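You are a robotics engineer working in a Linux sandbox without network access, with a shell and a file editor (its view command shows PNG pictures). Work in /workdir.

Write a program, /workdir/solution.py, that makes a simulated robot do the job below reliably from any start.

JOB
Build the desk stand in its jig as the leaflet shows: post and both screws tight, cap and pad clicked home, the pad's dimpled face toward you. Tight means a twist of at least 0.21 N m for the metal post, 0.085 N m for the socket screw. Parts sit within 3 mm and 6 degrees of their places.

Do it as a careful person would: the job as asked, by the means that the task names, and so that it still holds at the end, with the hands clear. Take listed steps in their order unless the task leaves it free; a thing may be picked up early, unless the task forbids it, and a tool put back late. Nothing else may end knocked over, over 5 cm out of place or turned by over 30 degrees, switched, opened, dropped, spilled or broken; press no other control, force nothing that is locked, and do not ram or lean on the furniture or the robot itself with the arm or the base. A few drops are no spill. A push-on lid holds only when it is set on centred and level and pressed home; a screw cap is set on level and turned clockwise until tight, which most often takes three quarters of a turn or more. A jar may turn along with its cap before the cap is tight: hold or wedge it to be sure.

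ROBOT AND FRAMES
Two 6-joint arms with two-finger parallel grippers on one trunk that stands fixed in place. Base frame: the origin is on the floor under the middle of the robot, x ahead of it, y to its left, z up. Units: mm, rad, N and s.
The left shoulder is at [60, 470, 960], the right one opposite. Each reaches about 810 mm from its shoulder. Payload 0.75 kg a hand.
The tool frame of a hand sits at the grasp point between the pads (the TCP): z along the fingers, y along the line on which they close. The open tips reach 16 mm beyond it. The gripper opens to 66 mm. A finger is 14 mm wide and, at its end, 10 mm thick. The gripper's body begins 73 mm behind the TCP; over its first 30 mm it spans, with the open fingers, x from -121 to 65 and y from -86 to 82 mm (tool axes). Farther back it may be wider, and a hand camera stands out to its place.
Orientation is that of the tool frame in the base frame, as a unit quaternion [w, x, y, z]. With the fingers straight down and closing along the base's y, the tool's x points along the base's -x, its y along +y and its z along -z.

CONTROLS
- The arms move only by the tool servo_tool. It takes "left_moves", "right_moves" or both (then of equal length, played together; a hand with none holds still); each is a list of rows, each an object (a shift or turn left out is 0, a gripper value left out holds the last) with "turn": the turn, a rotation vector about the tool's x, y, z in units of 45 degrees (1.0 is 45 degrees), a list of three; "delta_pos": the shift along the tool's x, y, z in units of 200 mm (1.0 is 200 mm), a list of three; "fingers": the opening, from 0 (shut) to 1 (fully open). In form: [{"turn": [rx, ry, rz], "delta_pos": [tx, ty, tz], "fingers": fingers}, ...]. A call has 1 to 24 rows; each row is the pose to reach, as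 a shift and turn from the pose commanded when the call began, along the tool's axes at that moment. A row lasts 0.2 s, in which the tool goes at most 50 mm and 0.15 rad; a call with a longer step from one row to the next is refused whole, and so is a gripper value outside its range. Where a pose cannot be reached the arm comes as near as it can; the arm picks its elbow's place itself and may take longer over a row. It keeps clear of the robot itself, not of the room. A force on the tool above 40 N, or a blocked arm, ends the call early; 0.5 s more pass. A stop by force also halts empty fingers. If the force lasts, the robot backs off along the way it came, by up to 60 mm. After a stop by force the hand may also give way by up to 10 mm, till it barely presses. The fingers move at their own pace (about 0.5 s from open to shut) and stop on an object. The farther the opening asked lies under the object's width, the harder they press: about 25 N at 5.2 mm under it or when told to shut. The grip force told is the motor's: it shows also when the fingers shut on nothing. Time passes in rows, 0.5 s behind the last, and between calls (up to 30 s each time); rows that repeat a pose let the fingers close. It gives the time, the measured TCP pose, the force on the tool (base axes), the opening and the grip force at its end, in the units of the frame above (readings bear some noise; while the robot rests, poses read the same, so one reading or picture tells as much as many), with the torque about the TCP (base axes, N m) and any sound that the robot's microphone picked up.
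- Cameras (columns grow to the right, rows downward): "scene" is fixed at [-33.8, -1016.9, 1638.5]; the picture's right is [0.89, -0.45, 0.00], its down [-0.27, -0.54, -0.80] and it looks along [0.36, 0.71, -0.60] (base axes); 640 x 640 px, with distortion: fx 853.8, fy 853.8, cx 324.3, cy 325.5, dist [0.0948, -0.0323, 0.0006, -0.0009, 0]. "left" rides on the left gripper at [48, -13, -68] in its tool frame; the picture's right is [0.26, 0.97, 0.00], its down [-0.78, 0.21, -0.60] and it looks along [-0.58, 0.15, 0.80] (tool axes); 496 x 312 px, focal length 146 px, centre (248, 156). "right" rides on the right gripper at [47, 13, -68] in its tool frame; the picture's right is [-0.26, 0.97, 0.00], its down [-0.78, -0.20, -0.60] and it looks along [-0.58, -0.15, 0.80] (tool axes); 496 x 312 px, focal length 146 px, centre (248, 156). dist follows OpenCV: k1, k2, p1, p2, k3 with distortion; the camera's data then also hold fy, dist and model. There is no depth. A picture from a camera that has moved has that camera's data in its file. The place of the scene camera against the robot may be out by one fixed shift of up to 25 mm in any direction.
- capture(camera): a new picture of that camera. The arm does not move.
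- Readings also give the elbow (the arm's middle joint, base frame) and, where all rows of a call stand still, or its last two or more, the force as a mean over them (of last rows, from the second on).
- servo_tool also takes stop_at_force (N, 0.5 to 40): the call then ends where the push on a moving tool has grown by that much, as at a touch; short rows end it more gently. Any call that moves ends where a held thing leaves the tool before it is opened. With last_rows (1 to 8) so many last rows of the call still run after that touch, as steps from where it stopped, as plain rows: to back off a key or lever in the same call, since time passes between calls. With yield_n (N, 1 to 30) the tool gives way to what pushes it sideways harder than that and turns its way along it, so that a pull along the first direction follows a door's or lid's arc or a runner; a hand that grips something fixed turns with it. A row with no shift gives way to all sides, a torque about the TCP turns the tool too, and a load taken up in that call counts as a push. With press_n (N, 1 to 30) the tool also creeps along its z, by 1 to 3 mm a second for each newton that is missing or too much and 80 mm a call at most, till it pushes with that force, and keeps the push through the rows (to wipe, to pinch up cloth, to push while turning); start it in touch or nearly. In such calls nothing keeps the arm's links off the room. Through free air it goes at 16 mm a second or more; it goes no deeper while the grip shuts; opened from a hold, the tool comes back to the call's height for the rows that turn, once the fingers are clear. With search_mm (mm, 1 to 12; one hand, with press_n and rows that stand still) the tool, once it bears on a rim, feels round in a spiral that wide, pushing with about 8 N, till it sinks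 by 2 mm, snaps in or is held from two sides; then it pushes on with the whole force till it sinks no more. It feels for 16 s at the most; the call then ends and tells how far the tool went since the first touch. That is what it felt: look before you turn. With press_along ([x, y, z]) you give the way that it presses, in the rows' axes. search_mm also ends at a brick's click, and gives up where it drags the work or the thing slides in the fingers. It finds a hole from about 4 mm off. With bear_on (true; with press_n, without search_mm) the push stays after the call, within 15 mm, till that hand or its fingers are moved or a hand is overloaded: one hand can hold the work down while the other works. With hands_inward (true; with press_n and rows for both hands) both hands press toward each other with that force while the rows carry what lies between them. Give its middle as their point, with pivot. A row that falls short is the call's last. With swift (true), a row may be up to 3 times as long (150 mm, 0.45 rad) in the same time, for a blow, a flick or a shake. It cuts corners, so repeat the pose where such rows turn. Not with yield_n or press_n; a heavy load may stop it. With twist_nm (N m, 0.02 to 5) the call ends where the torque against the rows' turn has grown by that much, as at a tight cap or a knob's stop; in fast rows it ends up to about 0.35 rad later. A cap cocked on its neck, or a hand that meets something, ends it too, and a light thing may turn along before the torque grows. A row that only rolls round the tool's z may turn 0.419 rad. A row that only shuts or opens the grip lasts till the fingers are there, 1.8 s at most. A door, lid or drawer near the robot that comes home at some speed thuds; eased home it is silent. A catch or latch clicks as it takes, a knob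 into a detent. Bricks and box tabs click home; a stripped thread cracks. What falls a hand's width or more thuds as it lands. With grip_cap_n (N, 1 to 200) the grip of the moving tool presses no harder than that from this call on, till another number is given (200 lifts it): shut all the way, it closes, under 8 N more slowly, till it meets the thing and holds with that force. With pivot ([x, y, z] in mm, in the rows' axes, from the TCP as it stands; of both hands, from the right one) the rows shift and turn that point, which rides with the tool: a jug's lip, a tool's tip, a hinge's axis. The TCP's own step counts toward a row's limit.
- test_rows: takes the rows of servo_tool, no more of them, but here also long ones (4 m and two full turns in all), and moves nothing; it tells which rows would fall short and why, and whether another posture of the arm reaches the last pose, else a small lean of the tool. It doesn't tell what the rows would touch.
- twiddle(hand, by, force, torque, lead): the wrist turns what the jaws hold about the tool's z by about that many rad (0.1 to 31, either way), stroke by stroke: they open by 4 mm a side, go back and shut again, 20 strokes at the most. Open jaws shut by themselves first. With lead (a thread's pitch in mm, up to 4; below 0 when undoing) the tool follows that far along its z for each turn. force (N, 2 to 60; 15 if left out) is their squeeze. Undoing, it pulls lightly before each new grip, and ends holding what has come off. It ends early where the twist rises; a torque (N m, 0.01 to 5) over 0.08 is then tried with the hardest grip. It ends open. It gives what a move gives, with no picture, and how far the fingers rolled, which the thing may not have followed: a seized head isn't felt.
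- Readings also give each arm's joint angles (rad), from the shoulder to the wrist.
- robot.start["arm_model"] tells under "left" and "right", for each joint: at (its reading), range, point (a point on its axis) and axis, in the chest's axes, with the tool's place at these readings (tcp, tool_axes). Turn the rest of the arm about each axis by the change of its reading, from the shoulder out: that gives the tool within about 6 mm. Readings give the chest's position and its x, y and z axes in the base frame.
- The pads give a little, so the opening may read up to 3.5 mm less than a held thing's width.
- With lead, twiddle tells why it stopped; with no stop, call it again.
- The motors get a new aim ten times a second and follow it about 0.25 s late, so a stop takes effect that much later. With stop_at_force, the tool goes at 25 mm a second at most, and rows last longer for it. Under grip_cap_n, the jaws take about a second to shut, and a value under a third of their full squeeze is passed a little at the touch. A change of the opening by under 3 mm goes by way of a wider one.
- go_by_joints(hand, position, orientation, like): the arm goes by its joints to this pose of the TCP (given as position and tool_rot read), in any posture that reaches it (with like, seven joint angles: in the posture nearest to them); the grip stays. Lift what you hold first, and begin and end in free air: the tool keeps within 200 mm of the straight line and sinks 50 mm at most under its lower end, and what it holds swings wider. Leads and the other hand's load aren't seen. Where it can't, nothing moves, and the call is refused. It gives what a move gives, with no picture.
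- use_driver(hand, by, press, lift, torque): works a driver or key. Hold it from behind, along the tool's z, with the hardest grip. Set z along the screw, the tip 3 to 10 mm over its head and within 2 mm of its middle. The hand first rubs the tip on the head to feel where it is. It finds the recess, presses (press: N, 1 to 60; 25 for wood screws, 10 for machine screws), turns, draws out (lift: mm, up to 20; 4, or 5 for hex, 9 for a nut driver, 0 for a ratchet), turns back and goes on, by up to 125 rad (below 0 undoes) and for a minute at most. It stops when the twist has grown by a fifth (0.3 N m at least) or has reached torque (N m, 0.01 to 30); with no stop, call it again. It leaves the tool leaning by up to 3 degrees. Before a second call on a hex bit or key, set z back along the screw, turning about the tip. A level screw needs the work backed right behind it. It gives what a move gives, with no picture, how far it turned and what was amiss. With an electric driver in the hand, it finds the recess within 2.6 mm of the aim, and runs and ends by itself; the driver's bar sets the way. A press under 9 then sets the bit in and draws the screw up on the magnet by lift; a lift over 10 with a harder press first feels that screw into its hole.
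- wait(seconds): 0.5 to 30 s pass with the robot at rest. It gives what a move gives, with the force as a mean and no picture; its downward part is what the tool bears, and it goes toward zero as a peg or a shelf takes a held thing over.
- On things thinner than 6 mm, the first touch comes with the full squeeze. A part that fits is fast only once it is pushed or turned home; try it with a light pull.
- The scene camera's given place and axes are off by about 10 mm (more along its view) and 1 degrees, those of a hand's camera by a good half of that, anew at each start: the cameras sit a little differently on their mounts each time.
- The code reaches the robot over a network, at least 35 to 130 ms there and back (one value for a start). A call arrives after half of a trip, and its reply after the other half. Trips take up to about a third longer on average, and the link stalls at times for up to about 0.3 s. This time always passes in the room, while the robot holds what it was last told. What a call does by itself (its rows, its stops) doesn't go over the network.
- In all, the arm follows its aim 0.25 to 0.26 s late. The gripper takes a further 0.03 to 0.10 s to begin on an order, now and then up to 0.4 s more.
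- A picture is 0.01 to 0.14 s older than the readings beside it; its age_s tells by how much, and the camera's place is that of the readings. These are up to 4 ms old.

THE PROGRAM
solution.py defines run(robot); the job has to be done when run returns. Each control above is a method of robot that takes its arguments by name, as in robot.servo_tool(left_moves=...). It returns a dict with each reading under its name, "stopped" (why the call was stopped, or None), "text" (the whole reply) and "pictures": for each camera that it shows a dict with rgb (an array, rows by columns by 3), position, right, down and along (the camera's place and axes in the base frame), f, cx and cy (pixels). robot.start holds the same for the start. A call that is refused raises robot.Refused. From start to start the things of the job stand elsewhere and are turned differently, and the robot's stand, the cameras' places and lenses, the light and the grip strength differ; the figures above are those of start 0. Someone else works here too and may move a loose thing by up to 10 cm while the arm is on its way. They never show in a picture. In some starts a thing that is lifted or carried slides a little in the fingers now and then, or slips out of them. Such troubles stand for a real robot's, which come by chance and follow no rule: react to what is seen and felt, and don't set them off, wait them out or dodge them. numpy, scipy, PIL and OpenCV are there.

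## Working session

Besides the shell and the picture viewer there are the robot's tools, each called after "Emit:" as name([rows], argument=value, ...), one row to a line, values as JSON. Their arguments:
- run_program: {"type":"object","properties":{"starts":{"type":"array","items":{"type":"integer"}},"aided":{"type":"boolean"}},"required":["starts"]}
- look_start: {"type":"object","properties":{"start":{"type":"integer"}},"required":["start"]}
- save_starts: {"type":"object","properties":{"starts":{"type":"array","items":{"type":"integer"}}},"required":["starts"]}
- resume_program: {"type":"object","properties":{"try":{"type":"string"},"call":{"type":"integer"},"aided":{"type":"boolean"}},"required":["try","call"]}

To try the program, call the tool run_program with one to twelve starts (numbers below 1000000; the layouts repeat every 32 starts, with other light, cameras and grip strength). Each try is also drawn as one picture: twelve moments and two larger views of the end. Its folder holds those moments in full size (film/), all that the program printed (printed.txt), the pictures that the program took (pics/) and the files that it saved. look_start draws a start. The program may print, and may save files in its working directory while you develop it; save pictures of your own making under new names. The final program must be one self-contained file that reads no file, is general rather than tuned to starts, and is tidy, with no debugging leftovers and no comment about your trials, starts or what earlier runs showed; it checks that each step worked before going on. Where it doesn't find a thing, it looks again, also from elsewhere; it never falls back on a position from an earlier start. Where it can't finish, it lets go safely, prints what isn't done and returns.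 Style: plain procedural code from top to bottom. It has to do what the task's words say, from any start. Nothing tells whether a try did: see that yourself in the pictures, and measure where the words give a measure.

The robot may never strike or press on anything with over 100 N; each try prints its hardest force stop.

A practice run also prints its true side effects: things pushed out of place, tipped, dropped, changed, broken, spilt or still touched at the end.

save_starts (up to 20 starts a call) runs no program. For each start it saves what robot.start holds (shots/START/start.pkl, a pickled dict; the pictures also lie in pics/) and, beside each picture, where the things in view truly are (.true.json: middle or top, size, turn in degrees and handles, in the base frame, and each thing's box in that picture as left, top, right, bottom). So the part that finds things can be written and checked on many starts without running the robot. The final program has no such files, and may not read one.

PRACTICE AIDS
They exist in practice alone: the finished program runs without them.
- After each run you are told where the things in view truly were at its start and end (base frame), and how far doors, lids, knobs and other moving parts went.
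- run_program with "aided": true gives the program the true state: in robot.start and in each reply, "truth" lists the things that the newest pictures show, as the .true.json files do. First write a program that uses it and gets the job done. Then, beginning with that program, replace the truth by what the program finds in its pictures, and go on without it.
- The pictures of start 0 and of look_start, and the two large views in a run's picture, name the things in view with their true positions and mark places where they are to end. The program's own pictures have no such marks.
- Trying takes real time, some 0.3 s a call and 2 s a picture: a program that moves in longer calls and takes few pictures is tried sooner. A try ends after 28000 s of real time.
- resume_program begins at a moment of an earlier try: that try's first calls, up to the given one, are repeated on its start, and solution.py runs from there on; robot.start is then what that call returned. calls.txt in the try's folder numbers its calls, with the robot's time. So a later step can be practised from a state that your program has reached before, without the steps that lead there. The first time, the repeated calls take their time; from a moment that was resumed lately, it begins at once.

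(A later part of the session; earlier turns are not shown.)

```bash
cd /workdir; cat src/p6_handling.py
```

```text
# ---------------------------------------------------------------- choosing a grip

ALL_ROUND, TAB_IN_VIEW, LENGTHWISE, CROSSWISE = range(24), range(1, 12), (0, 12), (6, 18)
# Where a part may be pinched: along it, the fingertips' height on it, its width there, the headings, the cost.
GRIPS = {
    'foot': [(0, 16, 15.6, TAB_IN_VIEW, 0), (0, 16, 15.6, ALL_ROUND, 4)],
    'weight': [(0, .3, 56, ALL_ROUND, 0)],
    'dome': [(0, 25, 39, ALL_ROUND, 0)],
    'post': [(0, 63, 32, ALL_ROUND, 0), (0, 91, 21.2, ALL_ROUND, 1)],
    'sleeve': [(0, 59, 40, ALL_ROUND, 0)],
    'collar': [(0, 3, 42, ALL_ROUND, 0), (50, 19, 10.2, ALL_ROUND, 30)],
    'cap': [(0, 2, 39.2, ALL_ROUND, 0)],
    'nylon': [(0, -6, 24, ALL_ROUND, 0), (0, -2.5, 24, ALL_ROUND, 1), (0, .3, 24, ALL_ROUND, 3)],
    'arm': [(35, 2, 17.5, LENGTHWISE, 0), (89, 19, 10.2, ALL_ROUND, 30)],
    'cup': [(0, .6, 22, ALL_ROUND, 0)],
    'screw': [(0, 12, 9.6, ALL_ROUND, 0)],
    'holder': [(34, 17, 17.5, LENGTHWISE, 0), (0, 2, 24, ALL_ROUND, 2), (34, 17, 24, CROSSWISE, 3), (34, 20, 26, ALL_ROUND, 30)],
    'pad': [(0, 90, 8, LENGTHWISE, 0), (0, 70, 8, LENGTHWISE, 1)],
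}
LYING_GRIPS = {'post': [(-3, 9, 32, LENGTHWISE, 0)], 'sleeve': [(0, 13, 40, LENGTHWISE, 0)],
               'screw': [(6, .8, 9.6, LENGTHWISE, 0), (.2, .8, 18.5, CROSSWISE, 6)]}
SQUEEZE = {'nylon': 7.8}
# A block that is pinched askew may turn in the fingers as far as its narrow side.
NARROWEST = {'holder': 17.5}
# Where each part ends: on what, where on it, how far above that its way is free, and where it begins to fit closely.
SEATS = {
    'foot': ('jig', at(z=8), 5, 5),
    'weight1': ('foot', at(z=4), 48, 31),
    'weight2': ('foot', at(z=10), 42, 25),
    'dome': ('foot', at(z=4), 48, 18.5),
    'post': ('foot', at(z=42), 10, 10),
    'sleeve': ('post', at(), 111, 81),
    'collar': ('post', at(z=81.7), 30, 30),
    'cap': ('post', at(z=102), 9, 9),
    'nylon1': ('collar', at(50, 0, 12), 19, 19),
    'arm': ('collar', at(50, 0, 14), 17, 17),
    'cup1': ('arm', at(z=13.3), 4.4, 4.4),
    'nylon2': ('arm', at(89, 0, 13.3), 19, 19),
    'screw1': ('cup1', at(z=.2), 6, 5.7),
    'holder': ('arm', at(89, 0, 15.3), 17, 17),
    'cup2': ('holder', at(z=13.3), 4.4, 4.4),
    'screw2': ('cup2', at(z=.2), 6, 5.7),
    'pad': ('holder', at(34, 0, 11.5), 20.5, 20.5),
}
HEADINGS = np.arange(0, 360, 15) * DEG
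TILTS = np.array([0, 6, 12, 18, 24, 30, 36, 42, 48, 55, 62, -12, -24, -36]) * DEG
RELAY_COST = 5
# How much wider than a part the fingers open: as a rule, and where room is short.
SPARES = (18, 8)


def seat_of(name):
    """Where a part is to end, turned as the jig is."""
    base, place = SEATS[name][:2]
    T, jig = pose_of(base) @ place, pose_of('jig')
    if name in FORKS:
        way = apply(jig, FORKS[name]) - T[:3, 3]
        return at(*T[:3, 3], np.arctan2(way[1], way[0]))
    return T @ at(yaw=yaw_of(jig) - yaw_of(T))


def lift_for(name):
    return 45 if name == 'pad' else 25


@functools.cache
def grips_of(kind, lying):
    """The tool's poses on a part, its widths and the costs, in rows that differ only by a turn about the part's axis."""
    grips, widths, costs = [], [], []
    for along, tips, width, headings, cost in (LYING_GRIPS if lying else GRIPS)[kind]:
        fingers = np.vstack([finger_points(FINGER_POINTS, side, width + 4) for side in (-1, 1)])
        for tilt, ahead in itertools.product(TILTS, HEADINGS[list(headings)] if lying else [0]):
            point = np.array([along, 0, tips + 6.8 * np.cos(tilt) + 4.3 * abs(np.sin(tilt))])
            grips.append([at(yaw=turn) @ invert(LYING[kind]) @ tool_pose(point, ahead, tilt) if lying else tool_pose(point, turn, tilt)
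                          for turn in HEADINGS])
            widths.append(width)
            costs.append([cost + (tilt / .5) ** 2 if (lying or k in headings) and clearance(SHAPES[kind], apply(grip, fingers)).min() > 0
                          else FREE for k, grip in enumerate(grips[-1])])
    return np.array(grips), widths, np.array(costs)


def grips_on(name):
    return grips_of(kind_of(name), kind_of(name) in LYING and is_lying(pose_of(name)))


def resting(name):
    """How a part lies: level, unless it is clearly askew."""
    pose = pose_of(name)
    return pose if lean_of(name, pose) > ASKEW and kind_of(name) not in SMALL and name not in state['built'] else levelled(name, pose)


def closing_lines(name):
    return (resting(name) @ grips_on(name)[0])[..., :3, 1]


def grip_room(name, hand, poses, gap, lift):
    return np.minimum(*(arm_room(hand, [raised(T, up) for T in poses], min(OPENING, gap), [name]) for up in (0, lift)))


def efforts(name, pose, lift=25, spares=SPARES):
    """For each hand and grip, what it costs to hold a part at a pose and to lift it from there; FREE where it can't."""
    grips, widths, own = grips_on(name)
    costs = np.full((len(HANDS), *own.shape), FREE)
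    for h, hand in enumerate(HANDS):
        for row, poses in enumerate(pose @ grips):
            able = [k for k, T in enumerate(poses)
                    if own[row, k] < FREE and abs(T[2, 1]) < .3 and joints_allow(hand, T) and joints_allow(hand, raised(T, lift))]
            for narrow, spare in enumerate(spares):
                room = grip_room(name, hand, poses[able], widths[row] + spare, lift) if able else []
                for k, free in zip(able, room):
                    q, far = joints_for(hand, poses[k]), max(0, stretch(hand, poses[k]) - 545)
                    if free > -5 * narrow:
                        costs[h, row, k] = ((q[5] / 2.2) ** 2 + (q[3] / .8) ** 2 + (far / 25) ** 2 + 8 * abs(poses[k, 2, 1])
                                            + (6 / (free + 1) if free > 0 else 6 - 8 * free) + 6 * narrow)
                able = [k for k, free in zip(able, room) if -10 < free <= 0]
    return costs


def best_way(name, taking, giving=0., precise=True):
    """The cheapest hand and grip for a carry. A round part may arrive at any turn; a precise carry wants a view from above."""
    grips, widths, own = grips_on(name)
    giving = giving + np.zeros_like(taking)
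    if precise:
        eyes = (grips @ MOUNT['right'])[..., :3, 3]
        giving += own + (np.arctan2(np.hypot(eyes[..., 0], eyes[..., 1]), eyes[..., 2]) / .7) ** 2
    taking = taking + (0 if precise else np.minimum(own, 2 + own / 8))
    total = taking + (giving.min(2, keepdims=True) if kind_of(name) in ROUND else giving)
    h, row, k = np.unravel_index(total.argmin(), total.shape)
    turn = HEADINGS[giving[h, row].argmin()] - HEADINGS[k] if kind_of(name) in ROUND else 0
    return {'cost': total[h, row, k], 'hand': HANDS[h], 'grip': grips[row, k], 'width': widths[row], 'turn': turn, 'spot': None}


def cheapest(name, ways):
    way = min(ways, key=lambda way: way['cost'])
    if way['cost'] >= FREE / 2:
        raise RuntimeError('no grip reaches the ' + name)
    return way


def free_spots(name):
    """Places on the mat, clear of everything, that lie well for one hand or for both."""
    kind = kind_of(name)
    points = np.array([(x, y, TABLE + 9) for x in range(260, 540, 15) for y in range(-450, 400, 15)], float)
    radius = 22 + np.hypot(*(apply(resting(name), OUTLINE[kind]) - middle_of(name, resting(name)))[:, :2].T).max()
    cells = ((points[:, :2] - BENCH[::2]) / CELL).astype(int)
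    mat = cv2.blur(state['mat'], (int(radius),) * 2)[tuple(cells.T)]
    points = points[(mat > .8) & (room_round(points, [name]) > radius - 7) & (room_round(points - 8 * UP, [name]) > 8)]
    far = np.array([np.maximum(np.hypot(*(points - SHOULDER[hand])[:, :2].T), 400) for hand in HANDS])
    spots = []
    for order_of_merit in (far[0], far[1], far.max(0), far.max(0), far.max(0)):
        apart = [p for p in points[np.argsort(order_of_merit)] if all(np.linalg.norm(p - other) > 70 for other in spots)]
        spots += apart[:1]
    return [at(x, y, TABLE) for x, y, _ in spots]


def relay(name, taking, spot, onward):
    """The way to a spot on the mat, with the cost of going on from there."""
    there = efforts(name, spot, lift_for(name))
    way = best_way(name, taking, there, False)
    return dict(way, spot=spot, cost=way['cost'] / 2 + RELAY_COST + onward(there))


def plan_raising(name):
    """The way to stand a fallen part up, or else to lay it so that this can be done."""
    taking, spots = efforts(name, resting(name)), free_spots(name)
    standing = [efforts(name, spot) for spot in spots]
    ways = [dict(best_way(name, taking, there, False), spot=spot) for spot, there in zip(spots, standing)]
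    if all(way['cost'] > 3 * RELAY_COST for way in ways):
        ways += [relay(name, taking, spot @ at(yaw=yaw) @ LYING[kind_of(name)],
                       lambda there: best_way(name, there, np.min(standing, axis=0), False)['cost'])
                 for spot in spots[:3] for yaw in HEADINGS[::2]]
    return cheapest(name, ways or [{'cost': FREE}])


def plan_carry(name, direct=False, aside=False):
    """The way to take a part to its seat, or else to a spot from which that goes better."""
    kind = kind_of(name)
    if kind in LYING and is_lying(pose_of(name)):
        return plan_raising(name)
    taking, lowest = efforts(name, resting(name), lift_for(name)), SEATS[name][3] - 8 if kind == 'nylon' else 2
    taking += 8 * sum(abs(closing_lines(name) @ line) > .9 for missed, line in state['missed'] if missed == name)
    giving = 0 if aside else efforts(name, raised(seat_of(name), lowest), SEATS[name][2] + 10 - lowest, [7])
    ways = [best_way(name, taking, FREE if aside else giving)]
    if ways[0]['cost'] > (FREE / 2 if direct else RELAY_COST + (9 if kind == 'nylon' else 5)) and name != 'pad':
        ways += [relay(name, taking, spot @ at(yaw=yaw) @ at(*-BALL[kind][0][:2]), lambda there: best_way(name, there, giving)['cost'])
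                 for spot in free_spots(name) for yaw in ([0] if kind in ROUND else HEADINGS[::3])]
    return cheapest(name, ways)


# ---------------------------------------------------------------- handling

HOVER, DRAG = 3., 40.
LIGHT, FIRM = 2.8, 3.6
# Where a part is tried on its seat, round by round: strides along the line of sight, where the doubt is greatest, and across it.
PECKS = (((0, 0), (0, 0), (1, 0), (-1, 0)),
         ((0, 0), (.5, .8), (-.5, -.8), (-.5, .8), (.5, -.8)),
         ((0, 0), (2, 0), (-2, 0), (1.5, .8), (-1.5, -.8), (1.5, -.8), (-1.5, .8), (0, 1.6), (0, -1.6)))
STRIDES = {'screw': 1, 'pad': 1.7}
CREEP, SLIDE = np.array([.5, .1, .5, .5 * DEG, 3 * DEG, .5 * DEG]), np.array([2.5, .1, 2.5, 1.5 * DEG, 7 * DEG, 4 * DEG])


def grip_pose(name, way, height=0.):
    return within_reach(way['hand'], raised(resting(name) @ way['grip'], height))


def approach(name, way, lenience=0.):
    """Brings the open hand over a part. Gives whether the part is there."""
    hand, loose, was = way['hand'], things[name]['on'] is None, pose_of(name)
    least = (.25 if not loose else SURE if kind_of(name) in SMALL else .3) - lenience
    clear = top_of(name, was) - apply(grip_pose(name, way), PINCH)[2] + 7
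    spare = max(np.linspace(*SPARES, 5), key=lambda spare: min(
        spare / 2, np.round(grip_room(name, hand, [grip_pose(name, way, 6)], way['width'] + spare, 19)[0])))
    park(OTHER[hand])
    travel(hand, grip_pose(name, way, clear + 30), gap=min(OPENING, way['width'] + spare))
    for side, turn in ((2.5, 2), (6, 10)):
        if loose:
            loosen_on_ground(name, side, turn)
        before = middle_of(name, pose_of(name))
        support = look(hand, name)
        if support > least or not loose:
            break
    if side > 5 and np.linalg.norm(middle_of(name, pose_of(name)) - before) > 8:
        return False
    if support > .15:
        move(hand, grip_pose(name, way, clear + 6), pace=20)
        closer = look(hand, name)
        support = np.clip(support, closer, closer + .1)
    return support > least


def grasp(name, way):
    """Takes the fingers down round a part and shuts them."""
    hand, slack = way['hand'], .65 if kind_of(name) in SMALL else 1.1
    height = pose_of(hand)[2, 3] - grip_pose(name, way)[2, 3]
    move(hand, grip_pose(name, way, height - 4), grip_pose(name, way, 3), pace=12)
    look(hand, name)
    settle(hand, grip_pose(name, way), PINCH, 1.2 * slack, slack, 5)
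    if kind_of(name) == 'nylon' and pose_of(name)[2, 3] < ground(pose_of(name)[:3, 3]) + 2:
        bear_down(hand, LIGHT, 2)
        relax(hand)
    for _ in range(3):
        set_gap(hand, 0, SQUEEZE.get(kind_of(name), 200))
        if gap_of(hand) < way['width'] + .5:
            break
    if not NARROWEST.get(name, way['width']) - 5 < gap_of(hand) < way['width'] + 4:
        state['missed'].append((name, pose_of(hand)[:3, 1]))
        open_and_rise(hand, way['width'])
        if name not in state['built']:
            lose(name, False)
        raise RuntimeError('the fingers missed the ' + name)


def pick(name, way):
    """Grasps a part and lifts it. The fingers centre it between them and set it upright in that direction."""
    hand, grip = way['hand'], way['grip']
    grasp(name, way)
    state['origin'] = dict(way, turn=0, spot=resting(name))
    hand_over(name, hand)
    things[name]['width'] = NARROWEST.get(name, way['width'])
    pinch = at(*apply(grip, PINCH), np.arctan2(-grip[0, 1], grip[1, 1]))
    loosen(name, np.array([.7, 2, .4, 2 * DEG, 1.5 * DEG, 2 * DEG]), pinch)
    pin(name, pinch, hand, invert(grip) @ pinch, np.array([FREE, .2, FREE, .7 * DEG, FREE, FREE]))
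    loosen(name, spread(0, 0, 7 * (kind_of(name) == 'nylon'), 14 * (name in NARROWEST) * abs(np.sin(2 * yaw_of(pinch)))), pinch)
    move(hand, within_reach(hand, raised(pose_of(hand), lift_for(name))), pace=10)
    look_at_load(hand)


def look_at_load(hand, jolt=1.):
    """Looks how the held part lies in the fingers. It creeps a little with each jolt, and with a full one it may have slid.

    Gives whether it shows about as well as at first.
    """
    name, view = held_by(hand), snapshot(hand)
    pinch = invert(things[name]['pose']) @ frame(p=PINCH)
    loosen(name, jolt * CREEP, pinch)
    loosen(name, spread(0, 0, 0, jolt * {'foot': 4, 'collar': 2}.get(name, 0)), frame(p=pinch[:3, 3]))
    if jolt == 1 and name not in SCREWS:
        cov, unmoved = state['cov'].copy(), support_of(view, name, FREE)
        loosen(name, SLIDE, pinch)
        if support_of(view, name, FREE) < unmoved + .05:
            state['cov'] = cov
        else:
            things[name]['gauged'] = False
    support = track_all(view, name)
    things[name]['gauged'] = True
    return support > max(.25, .6 * things[name].setdefault('support', support))


def watch_load(hand, jolt=1.):
    if not look_at_load(hand, jolt) and held_by(hand) in ('collar', *FORKS):
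        raise RuntimeError('the ' + held_by(hand) + ' has swung round in the fingers')


def bear_down(hand, push, way, held_up=0.):
    """Sinks by a way at most, until the hand is held up by a push. Gives the mm of command by which it is held up."""
    floor = apply(pose_of(hand), PINCH)[2] - way
< truncated lines 297-436 >
... above_seat(name)[2] < enough:
            break
    if above_seat(name)[2] > enough - .7:
        if firm or name in SCREWS:
            may_have_shifted()
        look_at_load(hand, .3 if name in SCREWS else 1)
    return above_seat(name)[2] < enough


def enter(name, hand, pecks):
    """Pecks round the seat until the part goes in. A screw first touches the top of its washer, to learn its own height."""
    base, _, _, close = SEATS[name]
    inside = 1.5 if name == 'foot' else close - 3
    sight = seat_of(name)[:3, 3] - locate_camera(hand)[0][:3, 3]
    axes = rot_z(np.arctan2(sight[1], sight[0]))[:, :2]
    if name in SCREWS:
        line_up(name, hand, axes @ (0, 5))
        bear_down(hand, FIRM, 12)
        pin(name, np.eye(4), base, at(z=SHAPES['cup'][0][4]), spread(FREE, .2, FREE, FREE))
    for shift in pecks:
        line_up(name, hand, STRIDES.get(kind_of(name), 1.3) * axes @ shift)
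        if work_down(name, hand, inside - .8, inside, kind_of(name) in STURDY):
            return True
        if name != 'foot':
            inside = max(inside, min(above_seat(name)[2], close + .5) - 2.6)
    return False


def rest_height(name):
    """How far over its seat a part comes to lie: a tower bears it up where the collar droops."""
    return max(0, apply(pose_of('jig'), FORKS[name])[2] - seat_of(name)[2, 3]) if name in FORKS else 0


def lower(name, hand):
    """Takes the entered part down to its seat. Where it lands beside its fork, it is lifted and set down again."""
    rest = rest_height(name)
    while above_seat(name)[2] > rest + 13:
        before = above_seat(name)[2]
        glide(hand, over_seat(name, max(before - 14, rest + 9)))
        if before - above_seat(name)[2] < 1.5:
            break
    for nudge in (0, .8, -.8, 0) if name in FORKS else ():
        if work_down(name, hand, rest - 3, rest + 2, True):
            return True
        jig = pose_of('jig')
        fork = apply(invert(seat_of(name)) @ jig, FORKS[name])[0]
        aside = apply(invert(jig) @ pose_of(name), np.array([fork, 0, 0]))[1]
        glide(hand, at(*jig[:3, 1] * (nudge - .5 * aside)) @ over_seat(name, rest + 10))
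    return work_down(name, hand, rest - 3, rest + 2 + (name == 'dome'), True) or name not in ('post', *FORKS) and above_seat(name)[2] < 8


def feed(hand):
    """Works an entered screw down onto its thread."""
    held_up = bear_down(hand, FIRM, 8)
    bear_down(hand, FIRM, 4, held_up - wiggle(hand, 3.5, 0))


def clicks_due(*names):
    """How many of the parts that click, among the built and the named, have not been heard to hold."""
    return len(set(CLICKED) & {*state['built'], *names}) - state['sounds'].count('snap') + state['sounds'].count('pop')


def press_home(name, hand):
    """Presses harder and harder until the part clicks. Gives whether it did, or is down all the same."""
    held_up, snaps = 0, state['sounds'].count('snap')
    if above_seat(name)[2] > 9:
        glide(hand, over_seat(name, 6))
    while clicks_due(name) > 0 and state['sounds'].count('snap') == snaps and held_up < 26 / STIFFNESS:
        held_up += 3.5 - sink(hand, 3.5)
    if held_up > 20:
        sink(hand, 12 - held_up)
    return state['sounds'].count('snap') > snaps or clicks_due(name) <= 0 or above_seat(name)[2] < 3


def insert(name, way):
    """Takes the held part onto its seat. A washer is only started on its pin, since it would flip if it were pushed."""
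    hand = way['hand']
    for pecks in PECKS * 2 if name == 'pad' else PECKS[:2] if name in FORKS else PECKS:
        bring(name, way)
        if kind_of(name) in ('nylon', 'cup'):
            line_up(name, hand, 0)
            return bear_down(hand, LIGHT, above_seat(name)[2] - SEATS[name][3] + (2.3 if kind_of(name) == 'nylon' else 4.5))
        if enter(name, hand, pecks):
            if name in SCREWS:
                return feed(hand)
            if (press_home if name in CLICKED else lower)(name, hand):
                return
    raise RuntimeError('the ' + name + ' did not go home')


def shows_seated(name, view, last, least):
    """Whether a view shows a part, left at a pose, on its seat."""
    seat, kind = seat_of(name), kind_of(name)
    base = 'jig' if name in FORKS else SEATS[name][0]
    pose = invert(pose_of(base)) @ seat @ at(z=rest_height(name), yaw=yaw_of(invert(seat) @ last))
    put(name, base, pose, spread(1.8, .6, 3, 0) if kind == 'cup' else spread(.6, 1.2, 1.5, 0 if kind in ROUND else 4 if name == 'foot' else 2))
    may_have_shifted()
    track_all(view, None)
    toned, support = has_its_tone(view, name), support_of(view, name)
    lie = to_twist(invert(seat_of(name)) @ pose_of(name))
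    if name in CLICKED and clicks_due(name) <= 0:
        return True
    if name == 'foot' and (np.hypot(*lie[3:5]) > 2.2 * DEG or abs(lie[5]) > 4 * DEG) or not toned:
        return False
    return support > least and np.hypot(*lie[:2]) < (5 if kind == 'cup' else 2.5)


def is_seated(name, hand, last, least=.3):
    """Looks whether a part that has left the hand lies on its seat, if need be from elsewhere too."""
    seat = seat_of(name)
    point = np.r_[apply(seat, TAB.mean(0) * (name == 'foot'))[:2], top_of(name, seat)]
    return shows_seated(name, snapshot(hand), last, least) or any(shows_seated(name, view, last, least + .05) for view in peek(point, .6))


def step_back(name, hand):
    """Draws the hand back until its camera sees a seat from aside: from above, a washer that hangs on its pin looks seated."""
    T = pose_of(hand)
    back = T[:3, 0] * [1, 1, 0] / np.hypot(*T[:2, 0])
    short = 55 - (locate_camera(hand)[0] - seat_of(name))[:3, 3] @ back
    if short > 12:
        travel(hand, within_reach(hand, at(*short * back) @ T))


def tamp(name, way):
    """Rubs with the fingertips, astride the pin, on a washer that may hang on top of it, so that it drops."""
    hand, tips = way['hand'], PINCH + [0, 0, 6.5]
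    top = seat_of(name) @ at(z=SEATS[name][3], yaw=way['turn']) @ frame(way['grip'][:3, :3]) @ frame(p=-tips)
    move(hand, raised(top, 13), pace=10, gap=16)
    down = joint_effects(hand, apply(pose_of(hand), tips))[:3, 1]
    settle(hand, at(*7 * down / down[2]) @ top, tips, .8, 1.2, 3)
    held_up = bear_down(hand, LIGHT, 12)
    for sway in (4, 7):
        if miss_of(hand, top, tips)[2] < 4:
            held_up -= wiggle(hand, sway, 0)
            held_up = bear_down(hand, LIGHT, 5 - miss_of(hand, top, tips)[2], held_up)
    open_and_rise(hand, way['width'])


def let_go(name, way):
    """Opens the hand and looks at the part. Gives whether it lies on its seat."""
    hand, last = way['hand'], pose_of(name)
    hand_over(name, None)
    open_and_rise(hand, way['width'])
    if kind_of(name) == 'nylon':
        step_back(name, hand)
        if not shows_seated(name, snapshot(hand), last, .3):
            tamp(name, way)
            step_back(name, hand)
    return is_seated(name, hand, last)


def centre(name, point, slack):
    """Shifts a part that has a point beside its place, by shutting the fingers round that place."""
    for _ in range(3):
        off = (apply(resting(name), point) - apply(seat_of(name), point)) * [1, 1, 0]
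        size = np.linalg.norm(off)
        if size < slack:
            break
        unfit = 12 * (1 - (closing_lines(name) @ off / size) ** 2) + FREE * (np.array(grips_on(name)[1]) > 30)[:, None]
        way = cheapest(name, [best_way(name, efforts(name, resting(name)) + unfit)])
        approach(name, way)
        shift = at(*-off * min(1, 5 / size))
        grasp(name, dict(way, grip=invert(resting(name)) @ shift @ resting(name) @ way['grip']))
        open_and_rise(way['hand'], way['width'])
        is_seated(name, way['hand'], resting(name) @ at(yaw=min(1, 5 / size) * wrap(yaw_of(seat_of(name)) - yaw_of(pose_of(name)))))


def bed(name, base, place):
    """Tells the filter that a part lies flat on its base."""
    pin(name, np.eye(4), base, place @ at(yaw=yaw_of(invert(pose_of(base)) @ pose_of(name))), spread(FREE, .35, .5, FREE))


def secure():
    """Presses the cap or the pad again where one was heard to pop off."""
    for name in CLICKED * 2:
        if name in state['built'] and clicks_due() > 0:
            way = cheapest(name, [best_way(name, efforts(name, resting(name)))])
            may_have_shifted()
            approach(name, way)
            grasp(name, way)
            press_home(name, way['hand'])
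            open_and_rise(way['hand'], way['width'])


# ---------------------------------------------------------------- tightening

PITCH, ROLL_END = 1.25, 2.35
AXLE = np.array([0, 0, 16.5])
# What a threaded part bears on and how far over that it ends, how high the fingertips may hold it, its width there,
# how far it surely turns freely, the torque beyond friction that shows it tight, and how many grips must find that.
THREADS = {'post': ('foot', 37, (100, 80, 68), 32, 22, .26, 1),
           'screw1': ('cup1', -6.6, (7.2,), 9.6, 37, .06, 4),
           'screw2': ('cup2', -6.6, (7.2,), 9.6, 37, .06, 4)}


def twist_on(hand):
    return -pose_of(hand)[:3, 2] @ state['reply'][hand + '_moment']


def roll_of(hand):
    return SIDE[hand] * state['joints'][hand][5]


def roll_to(hand, aim, roll, pace):
    start = SIDE[hand] * aim[5]
    angles = np.linspace(start, roll, 2 + int(abs(roll - start) / pace))
    steer(hand, [aim + (SIDE[hand] * angle - aim[5]) * ROLL for angle in angles])


def wind_up(hand, torque, faceted):
    """Turns on in small steps. Gives whether the wrist came to bear the torque: steadily, or at the corners of a faceted head.

    Fingers that slip round such a head work it toward their edge, so the turn also ends where the hand is drawn aside.
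    """
    step, least, most = (8 * DEG, 8, 17) if faceted else (4.5 * DEG, 4, 7)
    aim, start, borne = at_ease(hand), pose_of(hand), [0] * 3
    for count in range(1, most + 1):
        steer(hand, [aim + SIDE[hand] * count * step * ROLL])
        borne.append(twist_on(hand))
        enough = np.mean(sorted(borne)[-2:] if faceted else borne[-4:]) >= torque
        if enough and count >= least or faceted and np.linalg.norm(miss_of(hand, start, AXLE)) > 3:
            break
    relax(hand)
    return enough


def turning_pose(name, hand, height):
    """The tool over a threaded part, its roll wound back, tilted only as far as its reach asks.

    The fingers close across the jig and so centre the part; the collar, which turns along a little, is set back by as much.
    """
    jig, part = pose_of('jig'), pose_of(name)
    point = apply(part, (pose_of(THREADS[name][0])[2, 3] + height - part[2, 3]) * UP)
    point -= jig[:3, 1] * np.clip(apply(invert(jig), point)[1] - (name == 'screw1'), -2.2, 2.2)
    out = point - SHOULDER[hand]
    heading = np.arctan2(out[1], out[0])
    grip = at(yaw=(heading - yaw_of(jig) + 2.8) % np.pi - 2.8) @ frame(p=-AXLE) @ at(-things[name]['ahead'])
    poses = [frame(rot_z(heading) @ rot_y(-tilt) @ DOWN, point) @ grip for tilt in np.arange(0, 20, .5) * DEG]
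    return next((T for T in poses if stretch(hand, T) < REACH - (14 if name in SCREWS else 3)), within_reach(hand, poses[-1]))


def stroke(name, hand):
    """Turns the gripped part on: freely while it surely runs free, then bit by bit. Gives whether it bore the torque."""
    free_turn, torque = THREADS[name][4:6]
    part, start = things[name], roll_of(hand)
    turned, idle = part['turned'], part['idle']
    if name in SCREWS and turned > free_turn - .3:
        return wind_up(hand, np.median(idle) + torque, True)
    while roll_of(hand) < ROLL_END - .1:
        bearing = at_ease(hand) + (friction(state['joints'][hand])[1] + .1 * DEG * (turned < 5)) * LEAN
        aim = min(max(start + free_turn - turned, roll_of(hand) + (.3 if name in SCREWS else .8)), ROLL_END)
        part['turned'] = turned + aim - start
        roll_to(hand, bearing, aim, .15 if turned < 2 else .3)
        if part['turned'] < free_turn - 1:
            idle.append(twist_on(hand))
        if name in SCREWS:
            return False
        if twist_on(hand) > np.median(idle) + .6 * torque:
            break
    felt = roll_of(hand) < ROLL_END - .1 or twist_on(hand) > np.median(idle) + .6 * torque or turned > free_turn
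    return felt and wind_up(hand, np.median(idle) + torque, False)


def tighten(name):
    """Turns a part in, stroke by stroke. A hand that a stroke draws aside had it off its axis, and aims better next time."""
    base, end, heights, width, free_turn, _, proofs = THREADS[name]
    part = things[name] = {'turned': 0, 'tight': 0, 'ahead': 1.5, 'idle': [.03] * 3, **things[name]}
    hand = min(HANDS, key=lambda hand: np.linalg.norm(pose_of(name)[:3, 3] - SHOULDER[hand]) - 15 * SIDE[hand] * (name in SCREWS))
    height = next((height for height in heights if stretch(hand, turning_pose(name, hand, height)) < 578), heights[-1])
    top = top_of(name, pose_of(name)) - pose_of(base)[2, 3]

    def to_go():
        return max(pose_of(name)[2, 3] - pose_of(base)[2, 3] - end, 0)

    def hold():
        return turning_pose(name, hand, height + .5 * to_go())

    park(OTHER[hand])
    travel(hand, turning_pose(name, hand, top + 25), gap=width + 14)
    look(hand, name)
    move(hand, turning_pose(name, hand, top + 6), pace=10)
    look(hand, name)
    move(hand, *[turning_pose(name, hand, level) for level in np.linspace(top + 3, height + 3, 4)], pace=10, gap=width + 10)
    for count in range(30):
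        if gap_of(hand) < width + 8:
            set_gap(hand, width + 10)
        if count % 3 == 0 or part['turned'] > free_turn - 7 or not is_at(hand, hold(), AXLE, 1.2, 2):
            if part['turned'] < free_turn + 3:
                may_have_shifted()
            look(hand, name)
        settle(hand, hold(), AXLE, .8, .9, 4)
        set_gap(hand, 0)
        if not -3.5 < gap_of(hand) - width < 2:
            raise RuntimeError('the fingers missed the ' + name)
        start, turned, gripped = roll_of(hand), part['turned'], pose_of(hand)
        part['tight'] += stroke(name, hand)
        roll = roll_of(hand) - start
        off_axis = (apply(invert(gripped) @ pose_of(hand), AXLE)[:2] @ [1, 1j] * (1 - np.exp(-1j * roll))).real / 4
        part.update(turned=turned + roll, ahead=np.clip(part['ahead'] - .7 * off_axis, -.5, 3.5),
                    pose=raised(part['pose'], -min(.92 * roll * PITCH / (2 * np.pi), to_go())))
        loosen(name, spread(.1, .3, .3, 0) * (turned < free_turn))
        set_gap(hand, width + (6.5 if name == 'screw2' else 10))
        roll_to(hand, at_ease(hand), start, .4)
        if part['tight'] >= proofs:
            break
    move(hand, *[turning_pose(name, hand, level) for level in np.linspace(height + 8, top + 25, 4)], pace=12)
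    if part['tight'] < proofs:
        raise RuntimeError('the ' + name + ' did not come tight')
    for built, on, place in [('collar', 'post', SEATS['collar'][1])] * (name == 'screw1') + [(name, base, at(z=end))]:
        loosen(built, spread(0, 1, 2, 0))
        bed(built, on, place)
    look(hand, name)
```

```bash
cd /workdir; sed -n 292,440p src/p6_handling.py
```

```text
def bear_down(hand, push, way, held_up=0.):
    """Sinks by a way at most, until the hand is held up by a push. Gives the mm of command by which it is held up."""
    floor = apply(pose_of(hand), PINCH)[2] - way
    while held_up < push / STIFFNESS and way > 0:
        step = min(way + 1.5, 2 + push / STIFFNESS - held_up, 6)
        held_up += step - sink(hand, step)
        way = apply(pose_of(hand), PINCH)[2] - floor
    return held_up


def open_and_rise(hand, width):
    set_gap(hand, min(OPENING, width + 14))
    move(hand, within_reach(hand, raised(pose_of(hand), 35)), pace=12)


def set_down(name, way, detour=0):
    """Puts the held part on its spot. The pad has to find the slots of its rack."""
    hand, spot, clear = way['hand'], way['spot'], lift_for(name) - 22

    def over(height):
        return within_reach(hand, raised(spot, height) @ at(yaw=way['turn']) @ invert(things[name]['pose']))

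    travel(hand, over(lift_for(name) + detour))
    look_at_load(hand)
    for aside in (0, 1.5, -1.5, 3, -3) if name == 'pad' else (0,):
        move(hand, over(clear + 5), pace=10)
        settle(hand, over(clear) @ at(y=aside), PINCH, 1 if name == 'pad' else 3, 1.5, 3)
        bear_down(hand, LIGHT, 12)
        if pose_of(name)[2, 3] < spot[2, 3] + clear - 7:
            glide(hand, over(1) @ at(y=aside))
            break
    flat = levelled(name, pose_of(name))
    put_loose(name, raised(flat, spot[2, 3] - flat[2, 3]))
    open_and_rise(hand, way['width'])
    look(hand, name)


def drag_rack(steps):
    """Draws the rack a step nearer by its pad, or pushes it a step back."""
    way = cheapest('pad', [best_way('pad', efforts('pad', resting('pad')))])
    hand = way['hand']
    approach('pad', way)
    grasp('pad', way)
    state['drags'] += steps
    start, pull = pose_of(hand), at(*-steps * DRAG * pose_of('rack')[:3, 1])
    move(hand, raised(start, 4), raised(pull @ start, 4), raised(pull @ start, 1), pace=5)
    things['rack']['pose'] = at(*(pose_of(hand) - start)[:2, 3]) @ things['rack']['pose']
    loosen_on_ground('rack', 3, 3)
    loosen('pad', spread(1.5, .3, 1, 1))
    open_and_rise(hand, way['width'])
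    look(hand, 'pad')


def is_hemmed_in(name):
    """Whether a part is hard to get at behind the rack, and the rack has room to give way."""
    x, y, _ = apply(invert(pose_of('rack')), pose_of(name)[:3, 3])
    plate = apply(pose_of('rack') @ at(y=-DRAG), outline_of(SHAPES['rack'][:1]))
    return abs(x) < 150 and y > 25 and room_round(plate, ['rack', 'pad']).min() > 2 and efforts(name, resting(name)).min() > 7


def make_room(name):
    """Draws the rack away from a part behind it. Before the pad leaves it, the rack goes back to within a step of its place."""
    while state['drags'] < 2 and is_hemmed_in(name):
        drag_rack(1)
    if name == 'pad' and state['drags'] > 1:
        drag_rack(-1)


def over_seat(name, height):
    """The tool's pose that has the held part at a height over its seat; a round part keeps the turn that it has."""
    return seat_of(name) @ at(z=height, yaw=state['turn']) @ invert(things[name]['pose'])


def above_seat(name):
    seat = seat_of(name)
    return rot_z(yaw_of(seat)) @ apply(invert(seat), pose_of(name)[:3, 3])


def bring(name, way):
    hand, (_, _, free, close) = way['hand'], SEATS[name]
    state.update(turn=way['turn'], play=0)
    travel(hand, within_reach(hand, over_seat(name, free + 25)))
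    if name != 'pad':
        may_have_shifted()
    watch_load(hand)
    move(hand, over_seat(name, free + 9), pace=10)
    watch_load(hand, .3)
    if free > close + 10:
        move(hand, over_seat(name, free + 4), over_seat(name, close + 7), pace=8)
        watch_load(hand, .3)


def may_have_shifted():
    """The stand has play in its nest, the collar turns on the post, and the arm and the holder swing in their forks."""
    for name, deviations in (('foot', spread(.3, 0, .05, .3)), ('collar', spread(.1, .1, .4, 1.2))):
        if name in state['built']:
            loosen(name, deviations)
    for name in FORKS:
        if name in state['built']:
            base, place = SEATS[name][:2]
            loosen(name, spread(.3, .15, .3, .8), invert(things[name]['pose']) @ at(*FORKS[name]))
            pin(name, at(z=7), base, place @ at(z=7, yaw=yaw_of(invert(pose_of(base)) @ pose_of(name))), spread(.6, FREE, FREE, FREE))


def line_up(name, hand, shift):
    """Holds the part just over its seat, where the shoulder alone will swing it in."""
    spot, (_, _, free, close) = things[name]['pose'][:3, 3], SEATS[name]
    height = HOVER + (free - close if free < close + 10 else 0)

    def goal():
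        down = joint_effects(hand, apply(pose_of(hand), spot))[:3, 1]
        hover = np.clip(above_seat(name)[2] - close, height - 1, height + 1)
        return at(*(hover * down / down[2] + shift)) @ over_seat(name, close)

    slack = .7 if kind_of(name) in STURDY else .55
    for tries in (2, 3, 3, 3):
        settle(hand, goal(), spot, .8 * slack, 1.2, tries, state['play'])
        watch_load(hand, .1)
        state['play'] = state['errors'][hand][6:12].copy()
        if is_at(hand, goal(), spot, slack, 1.3):
            break
    if np.hypot(*miss_of(hand, goal(), spot)[:2]) > 3:
        raise RuntimeError('the ' + name + ' cannot be brought over its seat')


def wiggle(hand, sway, roll):
    """Sways the wrist round in loops and rolls it to and fro while the hand bears down. Gives how far it sank."""
    tip = apply(pose_of(hand), PINCH)
    aim = at_ease(hand) * (1 - LEAN) + joints_for(hand, state['command'][hand]) * LEAN
    bend = np.linalg.pinv(joint_effects(hand, tip)[:2, 3:5], .2)
    steer(hand, [aim + np.clip(min(k, 19 - k) / 4, 0, 1) * np.r_[0, 0, 0, sway * bend @ [np.cos(k), np.sin(k)], roll * np.sin(.65 * k)]
                 for k in range(21)])
    return tip[2] - apply(pose_of(hand), PINCH)[2]


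def work_down(name, hand, floor, enough, firm):
    """Bears the part down toward a floor over its seat. Where it catches, a firm hand wiggles it. Gives whether it got low enough."""
    held_up = 0
    for share in (0, .6, 1) if firm else (0,):
        if share:
            held_up -= wiggle(hand, 7 * share, 3.5 * DEG * share * (kind_of(name) not in ROUND))
        held_up = bear_down(hand, FIRM if firm or name in SCREWS else LIGHT, above_seat(name)[2] - floor, held_up)
        if above_seat(name)[2] < enough:
            break
    if above_seat(name)[2] > enough - .7:
        if firm or name in SCREWS:
            may_have_shifted()
```

```bash
cd /workdir; cat src/p7_job.py; cat src/p4_motion.py
```

```text
# ---------------------------------------------------------------- the job

def is_over_seat(name, pose):
    return SEATS[name][0] in ('jig', *state['built']) and np.hypot(*(pose - seat_of(name))[:2, 3]) < 12


def is_where_left(name):
    """Looks for a lost part where it last was: hung on its pin, level or cocked, or else where it stood or was taken up."""
    last, dropped = state['lost'][name], state['dropped'] == name
    state['dropped'] = None
    if is_over_seat(name, last):
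        seat, close = seat_of(name), SEATS[name][3]
        level = [raised(seat, height) for height in np.arange(close, 0, -6)]
        cocked = [raised(seat, close - 4) @ at(yaw=yaw) @ frame(rot_y(33 * DEG)) for yaw in ANY_WAY[::3]]
        return seen_close(name, level + cocked * (kind_of(name) == 'weight'), 3.5)
    if dropped and np.hypot(*(last - state['origin']['spot'])[:2, 3]) > 30:
        return False
    return seen_close(name, lies_like(name, state['origin']['spot'] if dropped else last))


def find_again(name):
    """Looks for a part where it was, then round there, then over the whole bench."""
    if name in state['lost'] and is_where_left(name):
        return
    x, y, _ = middle = middle_of(name, state['lost'].get(name, at(450, -80, TABLE)))
    hand = min(HANDS, key=lambda hand: np.linalg.norm(middle - SHOULDER[hand]))
    out = np.arctan2(y - SHOULDER[hand][1], x - SHOULDER[hand][0])
    ring = [(x - 90 * np.cos(a), y - 90 * np.sin(a), a / DEG, 10) for a in out + np.array([-90, -45, 0, 45, 90]) * DEG]
    near = (max(x - 140, BENCH[0]), x + 140, y - 140, y + 140)
    whole = [(hand, [(x + 25, y - 30, heading + 25, tilt) for x, y, heading, tilt in STATIONS[hand]]) for hand in HANDS]
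    views = []
    for box, rounds, heights in ((near, [(hand, ring)], (895, 935, 975, 1015)), (BENCH, whole, (935, 975, 1015))):
        for hand, stations in rounds:
            views += tour(hand, stations, heights)
        poses = likely_poses(name, views, plan_views(views, box, 1.8), box, True) if views else []
        take_reply(state['reply'])
        if any(seen_close(name, lies_like(name, pose)) for _, pose in poses[:3 if box is near else 8]):
            return
    raise RuntimeError('the ' + name + ' is not to be seen')


def take(name, aside=False):
    """Gets a part into a hand that can fit it, by way of a free spot where that is needed, or only sets it aside."""
    for attempt in range(7):
        if name in SCREWS and name in things:
            lose(name, False)
        if name not in things:
            find_again(name)
        make_room(name)
        way = plan_carry(name, attempt > 2, aside)
        if not approach(name, way, .03 * attempt):
            lose(name, False)
            continue
        pick(name, way)
        if way['spot'] is not None:
            set_down(name, way)
        if way['spot'] is None or aside:
            return way
    raise RuntimeError('the ' + name + ' could not be taken')


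def slid_home(name):
    """Looks whether a part that left the fingers over its seat has found the way down by itself."""
    if name in things or name not in state['lost'] or not is_over_seat(name, state['lost'][name]):
        return False
    if not is_seated(name, state['origin']['hand'], state['lost'][name], .42):
        del things[name]
    return name in things


def fit(name):
    if name not in state['built'] and not slid_home(name):
        if name == 'arm':
            centre('collar', SEATS['arm'][1][:3, 3], 2.5)
        way = take(name)
        insert(name, way)
        if not let_go(name, way):
            lose(name, True)
            raise RuntimeError('the ' + name + ' is not on its seat')
    state['built'] += [name] * (name not in state['built'])
    state['dropped'] = None
    if kind_of(name) == 'cup':
        centre(name, np.zeros(3), 1)
        bed(name, *SEATS[name][:2])
    if name in THREADS:
        tighten(name)


def back_off():
    """Puts a held part back where it was, and lifts the hands clear."""
    for hand in HANDS:
        state['trim'][hand] = np.zeros(3)
        if held_by(hand):
            set_down(held_by(hand), state['origin'], 80)
        elif arm_room(hand, [pose_of(hand)], gap_of(hand))[0] < 15:
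            open_and_rise(hand, gap_of(hand) - 8)


def persist(step, *arguments):
    """Does a step, and starts it anew after a trouble."""
    for attempt in range(6):
        try:
            if attempt:
                back_off()
            return step(*arguments)
        except (RuntimeError, state['robot'].Refused) as trouble:
            print('Trouble:', trouble)
    raise RuntimeError('gave up')


def clear_jig():
    """Sets aside the screws that stand on the jig."""
    for name in SCREWS:
        x, y, _ = apply(invert(pose_of('jig')), (pose_of(name) if name in things else state['lost'].get(name, at()))[:3, 3])
        if np.hypot(x, y) < 68 or (0 < x < 200 and abs(y) < 50):
            take(name, aside=True)


def build(names):
    for name in names:
        persist(fit, name)
        persist(secure)
        state['done'].append(name)


def withdraw():
    back_off()
    for hand in HANDS:
        park(hand)


def run(robot):
    begin(robot)
    for hand in HANDS:
        seat_camera(view_from(hand, robot.start['pictures'][hand]))
    try:
        persist(survey)
        persist(clear_jig)
        build(SEATS)
        if clicks_due() > 0:
            print('Not done: the cap or the pad has not clicked')
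    except RuntimeError:
        print('Not done:', ', '.join(name for name in SEATS if name not in state['done']))
    try:
        persist(withdraw)
    except RuntimeError:
        print('Not done: the hands are not back at the sides')
# ---------------------------------------------------------------- moving

REACH, SHOULDER_STOP = 594., 1.22
LEAN, ROLL = np.eye(6)[[1, 5]]
RUN_UP = np.array([.55, -.6, -.8, 0, 0, 1.2]) * DEG
STIFFNESS = .8
OVER_LOOSE, LOW_CARRY = TABLE + 130, TABLE + 40
PINCH = np.array([3., 0., 10.])
FINGER_POINTS = np.vstack([np.linspace(a, b, 6) for a, b in (
    ((9.5, 0, 16.5), (22, 7, -55)), ((-5, 0, 16.5), (-23, 6, -46)), ((9.5, 10, 16.5), (19, 24, -28)), ((-5, 10, 16.5), (-19, 24, -28)),
    ((20, 30, -36), (22, 45, -60)), ((-20, 30, -36), (-22, 45, -60)), ((3, 12, 2), (0, 45, -60)))])
# The gripper's rail, its bracket, the hand camera, the mount opposite to it, and the wrist.
BODY_POINTS = np.array([(x, y, z) for xs, ys, zs in (
    ((-34, 0, 34), np.linspace(-86, 86, 9), (-70, -105)), ((-34, 0, 34), (-56, 56), (-124,)), ((50, 65), (-32, 0, 32), (-62, -80, -98)),
    (np.linspace(-121, -50, 5), (-26, 0, 26), (-82, -130)), ((-38, 0, 38), (-30, 0, 30), range(-235, -110, 22)))
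    for x in xs for y in ys for z in zs], float)
ARM_MARGINS = np.r_[np.zeros(2 * len(FINGER_POINTS)), np.full(len(BODY_POINTS), 6), np.full(8, 42)]


def order(control, **arguments):
    """Calls the robot. A part that slips out, or an arm that is stopped, ends the step at hand."""
    reply = getattr(state['robot'], control)(**arguments)
    state['sounds'] += reply.get('heard') or ''
    if reply['stopped']:
        state['command'] = dict.fromkeys(HANDS)
    if control != 'go_by_joints' or reply['stopped']:
        take_reply(reply)
        for hand in HANDS:
            name = held_by(hand)
            if name and (gap_of(hand) < things[name]['width'] - 5.5 or 'left the tool' in (reply['stopped'] or '')):
                lose(name, True)
                raise RuntimeError('the ' + name + ' slipped out')
    if reply['stopped']:
        raise RuntimeError('an arm was stopped')
    return reply


def lose(name, dropped):
    state['lost'][name], state['dropped'] = pose_of(name), name if dropped else None
    del things[name]


def tool_pose(point, heading, tilt=0.):
    """The tool pinching at a point, its camera looking along a heading, its fingers tilted that way."""
    return frame(rot_z(heading) @ rot_y(-tilt) @ DOWN, point) @ frame(p=-PINCH)


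def raised(T, height):
    return frame(T[:3, :3], T[:3, 3] + height * UP)


def within_reach(hand, T, reach=REACH):
    """The pose, drawn toward the shoulder at its own height as far as the arm needs."""
    T = T.copy()
    for _ in range(200):
        if stretch(hand, T) <= reach and joints_for(hand, T)[1] < SHOULDER_STOP:
            break
        inward = (SHOULDER[hand] - T[:3, 3] + WRIST * T[:3, 2])[:2]
        T[:2, 3] += 2 * inward / np.linalg.norm(inward)
    return T


def readings_for(hand, T):
    """The joint readings at which the tool truly is at T."""
    q = joints_for(hand, T)
    return q - error_basis(hand, q) @ state['errors'][hand][:-6]


def leg(hand, start, end, pace):
    """Poses along a straight line, turning as the joints would, a row apart."""
    q0, q1 = joints_for(hand, start), joints_for(hand, end)
    count = int(1 + max(np.linalg.norm(end[:3, 3] - start[:3, 3]) / pace, abs(q1 - q0).max() / .13))
    return [frame(chain(hand, q0 + s * (q1 - q0))[0][:3, :3], start[:3, 3] + s * (end[:3, 3] - start[:3, 3]))
            for s in np.arange(1, count + 1) / count]


def friction(q):
    """A joint rests at its command plus a lag, give or take a band. Gives both; the shoulder's grow with its load."""
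    links = chain('left', q)[3]
    shoulder = .58 * np.hypot(*(links[0] + links[1])[:2])
    return np.array([0, .25 + shoulder, .55, 0, 0, 0]) * DEG, np.array([.15, shoulder, .3, .15, .25, .28]) * DEG


def at_ease(hand):
    """The command that leaves every joint where it is, in the middle of its band."""
    return state['joints'][hand] - friction(state['joints'][hand])[0]


def swing(hand, *aims):
    """Commands the joints to aims that are close by, and lets them come to rest."""
    for aim in aims:
        T = within_reach(hand, chain(hand, aim)[0], REACH + 6)
        order('go_by_joints', hand=hand, position=T[:3, 3].tolist(), like=list(state['reply'][hand + '_joint angles']),
              orientation=np.roll(Rotation.from_matrix(T[:3, :3]).as_quat(), 1).tolist())
        state['command'][hand] = T
    order('wait', seconds=.5)


def steer(hand, aims, gap=None):
    """Commands the joints through a list of aims."""
    if state['command'][hand] is None:
        swing(hand, at_ease(hand))
    poses = [state['command'][hand]]
    for q in aims:
        T = within_reach(hand, chain(hand, q)[0], REACH + 5)
        start, step = poses[-1], to_twist(invert(poses[-1]) @ T)
        turn = .41 if abs(step[:5]).max() < 1e-7 else .147
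        count = int(1 + max(np.linalg.norm(step[:3]) / 49, np.linalg.norm(step[3:]) / turn))
        poses += [start @ from_twist(step * (k + 1) / count) for k in range(count)]
    state['command'][hand] = None
    while len(poses) > 1:
        shifts = [to_twist(invert(poses[0]) @ T) for T in poses[1:25]]
        count = next((k + 1 for k, d in enumerate(shifts) if np.linalg.norm(d[3:]) > 2.7), len(shifts))
        rows = [{'delta_pos': (d[:3] / 200).tolist(), 'turn': (d[3:] / (45 * DEG)).tolist()} for d in shifts[:count]]
        if gap is not None:
            rows[0]['fingers'] = gap / OPENING
        if 'out of reach' in order('servo_tool', **{hand + '_moves': rows})['text']:
            return swing(hand, at_ease(hand))
        del poses[:count]
    state['command'][hand] = poses[0]


def move(hand, *goals, pace=40., gap=None):
    """Takes the tool through true poses along straight lines, easing into the last."""
    poses = [pose_of(hand)]
    for goal in goals:
        poses += leg(hand, poses[-1], goal, pace)
    path = [readings_for(hand, T) for T in poses]
    path[-1:] = [path[-1] + share * (path[-2] - path[-1]) for share in (.35, .1, 0, 0, 0)]
    aims, edge = [], np.zeros(6)
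    for before, q in zip(path, path[1:]):
        lag, band = friction(q)
        edge = np.clip(edge + 8 * (q - before), -band, band)
        aims.append(q - lag + edge)
    steer(hand, aims, gap)
    if np.linalg.norm((pose_of(hand) - within_reach(hand, goals[-1], REACH + 5))[:3, 3]) > 18:
        swing(hand, at_ease(hand))
        raise RuntimeError('the ' + hand + ' arm fell short')


def joint_effects(hand, point):
    """How a point that rides on the hand shifts and turns with each joint."""
    _, axes, points, _ = chain(hand, state['joints'][hand])
    return np.c_[np.cross(axes, point - points), axes].T


def miss_of(hand, goal, spot):
    return apply(goal, spot) - apply(pose_of(hand), spot)


def is_at(hand, goal, spot, side, height):
    miss = miss_of(hand, goal, spot)
    return np.hypot(*miss[:2]) < side and abs(miss[2]) < height and np.trace(goal[:3, :3].T @ pose_of(hand)[:3, :3]) > 2.9993


def settle(hand, goal, spot, side, height, tries, play=0):
    """Brings a spot on the tool to where the goal has it.

    Single joints stick and jump, but the same short run-up of all joints ends alike each time.
    So the run-up is repeated, its aim trimmed by the last miss. It also leaves the same play in the joints.
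    """
    J = joint_effects(hand, apply(pose_of(hand), spot))
    away = RUN_UP.copy()
    away[3:5] = np.clip(-np.linalg.lstsq(J[:2, 3:5], J[:2] @ RUN_UP, rcond=.01)[0], -3 * DEG, 3 * DEG)
    for attempt in range(tries):
        if is_at(hand, goal, spot, side, height):
            break
        q = readings_for(hand, at(*state['trim'][hand]) @ goal)
        lag, band = friction(q)
        edge = np.sign(away) * band
        swing(hand, q - lag + away + edge, q - lag - edge)
        state['errors'][hand][6:12] = play
        miss = miss_of(hand, goal, spot)
        state['trim'][hand] = np.clip(state['trim'][hand] + miss * (.85 if abs(miss).max() > 1 else .55), -5, 5)


def sink(hand, depth):
    """Lowers the shoulder's command by some mm; where the hand is held up, each mm presses with about 0.8 N. Gives the way gone."""
    tip = apply(pose_of(hand), PINCH)
    shoulder = joints_for(hand, state['command'][hand])[1] - depth / joint_effects(hand, tip)[2, 1]
    swing(hand, at_ease(hand) * (1 - LEAN) + shoulder * LEAN)
    return tip[2] - apply(pose_of(hand), PINCH)[2]


def glide(hand, goal):
    """Goes on to a pose a little farther down, where a part that is held fits closely."""
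    q = readings_for(hand, at(*state['trim'][hand]) @ goal)
    lag, band = friction(q)
    edge = np.clip(4 * (q - state['joints'][hand]) / DEG, -1, 1)
    swing(hand, q - lag + band * edge, q - lag + band * np.maximum(edge, 2 * LEAN - 1))


def relax(hand):
    steer(hand, [at_ease(hand)])


def set_gap(hand, gap, force=200):
    order('servo_tool', grip_cap_n=force, **{hand + '_moves': [{'fingers': gap / OPENING}] * 2})


def held_by(hand):
    return next((name for name, thing in things.items() if thing['on'] == hand), None)


def arm_points(hand, T, gap):
    """Points on the fingers, the gripper and the forearm."""
    elbow, wrist = chain(hand, joints_for(hand, T))[2][2:4]
    fingers = [finger_points(FINGER_POINTS, side, gap) for side in (-1, 1)]
    return np.vstack([apply(T, np.vstack(fingers + [BODY_POINTS])), np.linspace(wrist, elbow, 8)])


def room_round(points, but=()):
    """How far points stay from the known things and from the robot's platform."""
    room = clearance(PLATFORM, points)
    if 'leaflet' in state:
        local = apply(invert(state['leaflet']), points)
        near = local[..., 1] > -40
        room[near] = np.minimum(clearance(WALL, local[near]), clearance(LEAFLET, local[near] @ UPRIGHT))
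    for name in things:
        if name not in but:
            local, (middle, radius) = apply(invert(pose_of(name)), points), BALL[kind_of(name)]
            near = (np.hypot(local[..., 0] - middle[0], local[..., 1] - middle[1]) < radius + 60) & (local[..., 2] < middle[2] + radius + 60)
            room[near] = np.minimum(room[near], clearance(OBSTACLES[kind_of(name)], local[near]))
    return room


def arm_room(hand, poses, gap, but=()):
    """For each pose, the room that is left between the arm and the things or the table."""
    points = np.array([arm_points(hand, T, gap) for T in poses])
    room = np.minimum(room_round(points, but), points[..., 2] - TABLE + 4)
    return (room - ARM_MARGINS).min(1)


def joints_allow(hand, T):
    q = joints_for(hand, T)
    return stretch(hand, T) <= REACH and (q > JOINT_LOW).all() and (q < JOINT_HIGH).all()


def travel(hand, goal, gap=None):
    """Goes up, across as low as is clear of everything, and down to the goal. A load is carried low and slowly."""
    start, load = pose_of(hand), held_by(hand)
    hanging = np.array([[0., 0., 17.]])
    if load:
        hanging = np.vstack([hanging, apply(things[load]['pose'], OUTLINE[kind_of(load)])])
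    lowest = [apply(T, hanging)[:, 2].min() for T in (start, goal)]
    far = np.linalg.norm(goal[:2, 3] - start[:2, 3]) > 40 or np.trace(goal[:3, :3].T @ start[:3, :3]) < 2.9
    for level in np.arange(min(lowest) if not far else LOW_CARRY if load else OVER_LOOSE, 1100, 15):
        over = [within_reach(hand, raised(T, max(0, level - low)), max(584, stretch(hand, T))) for T, low in zip((start, goal), lowest)]
        path, margin = over[:1] + leg(hand, *over, 20), far * (6 if level >= OVER_LOOSE else 14)
        if (arm_room(hand, path, max(gap or 0, gap_of(hand)), [load]).min() > margin
                and room_round(np.array([apply(T, hanging) for T in path]), [load]).min() > margin + 7):
            break
    if gap and gap > gap_of(hand) + 3 and arm_room(hand, [start], gap)[0] < 5:
        move(hand, over[0])
    move(hand, over[0], *over, over[1], goal, pace=25 if load else 40, gap=gap)


def park(hand):
    place = tool_pose((270, -SIDE[hand] * 470, 1040), 0)
    if np.linalg.norm(pose_of(hand)[:3, 3] - place[:3, 3]) > 60:
        travel(hand, place)
```

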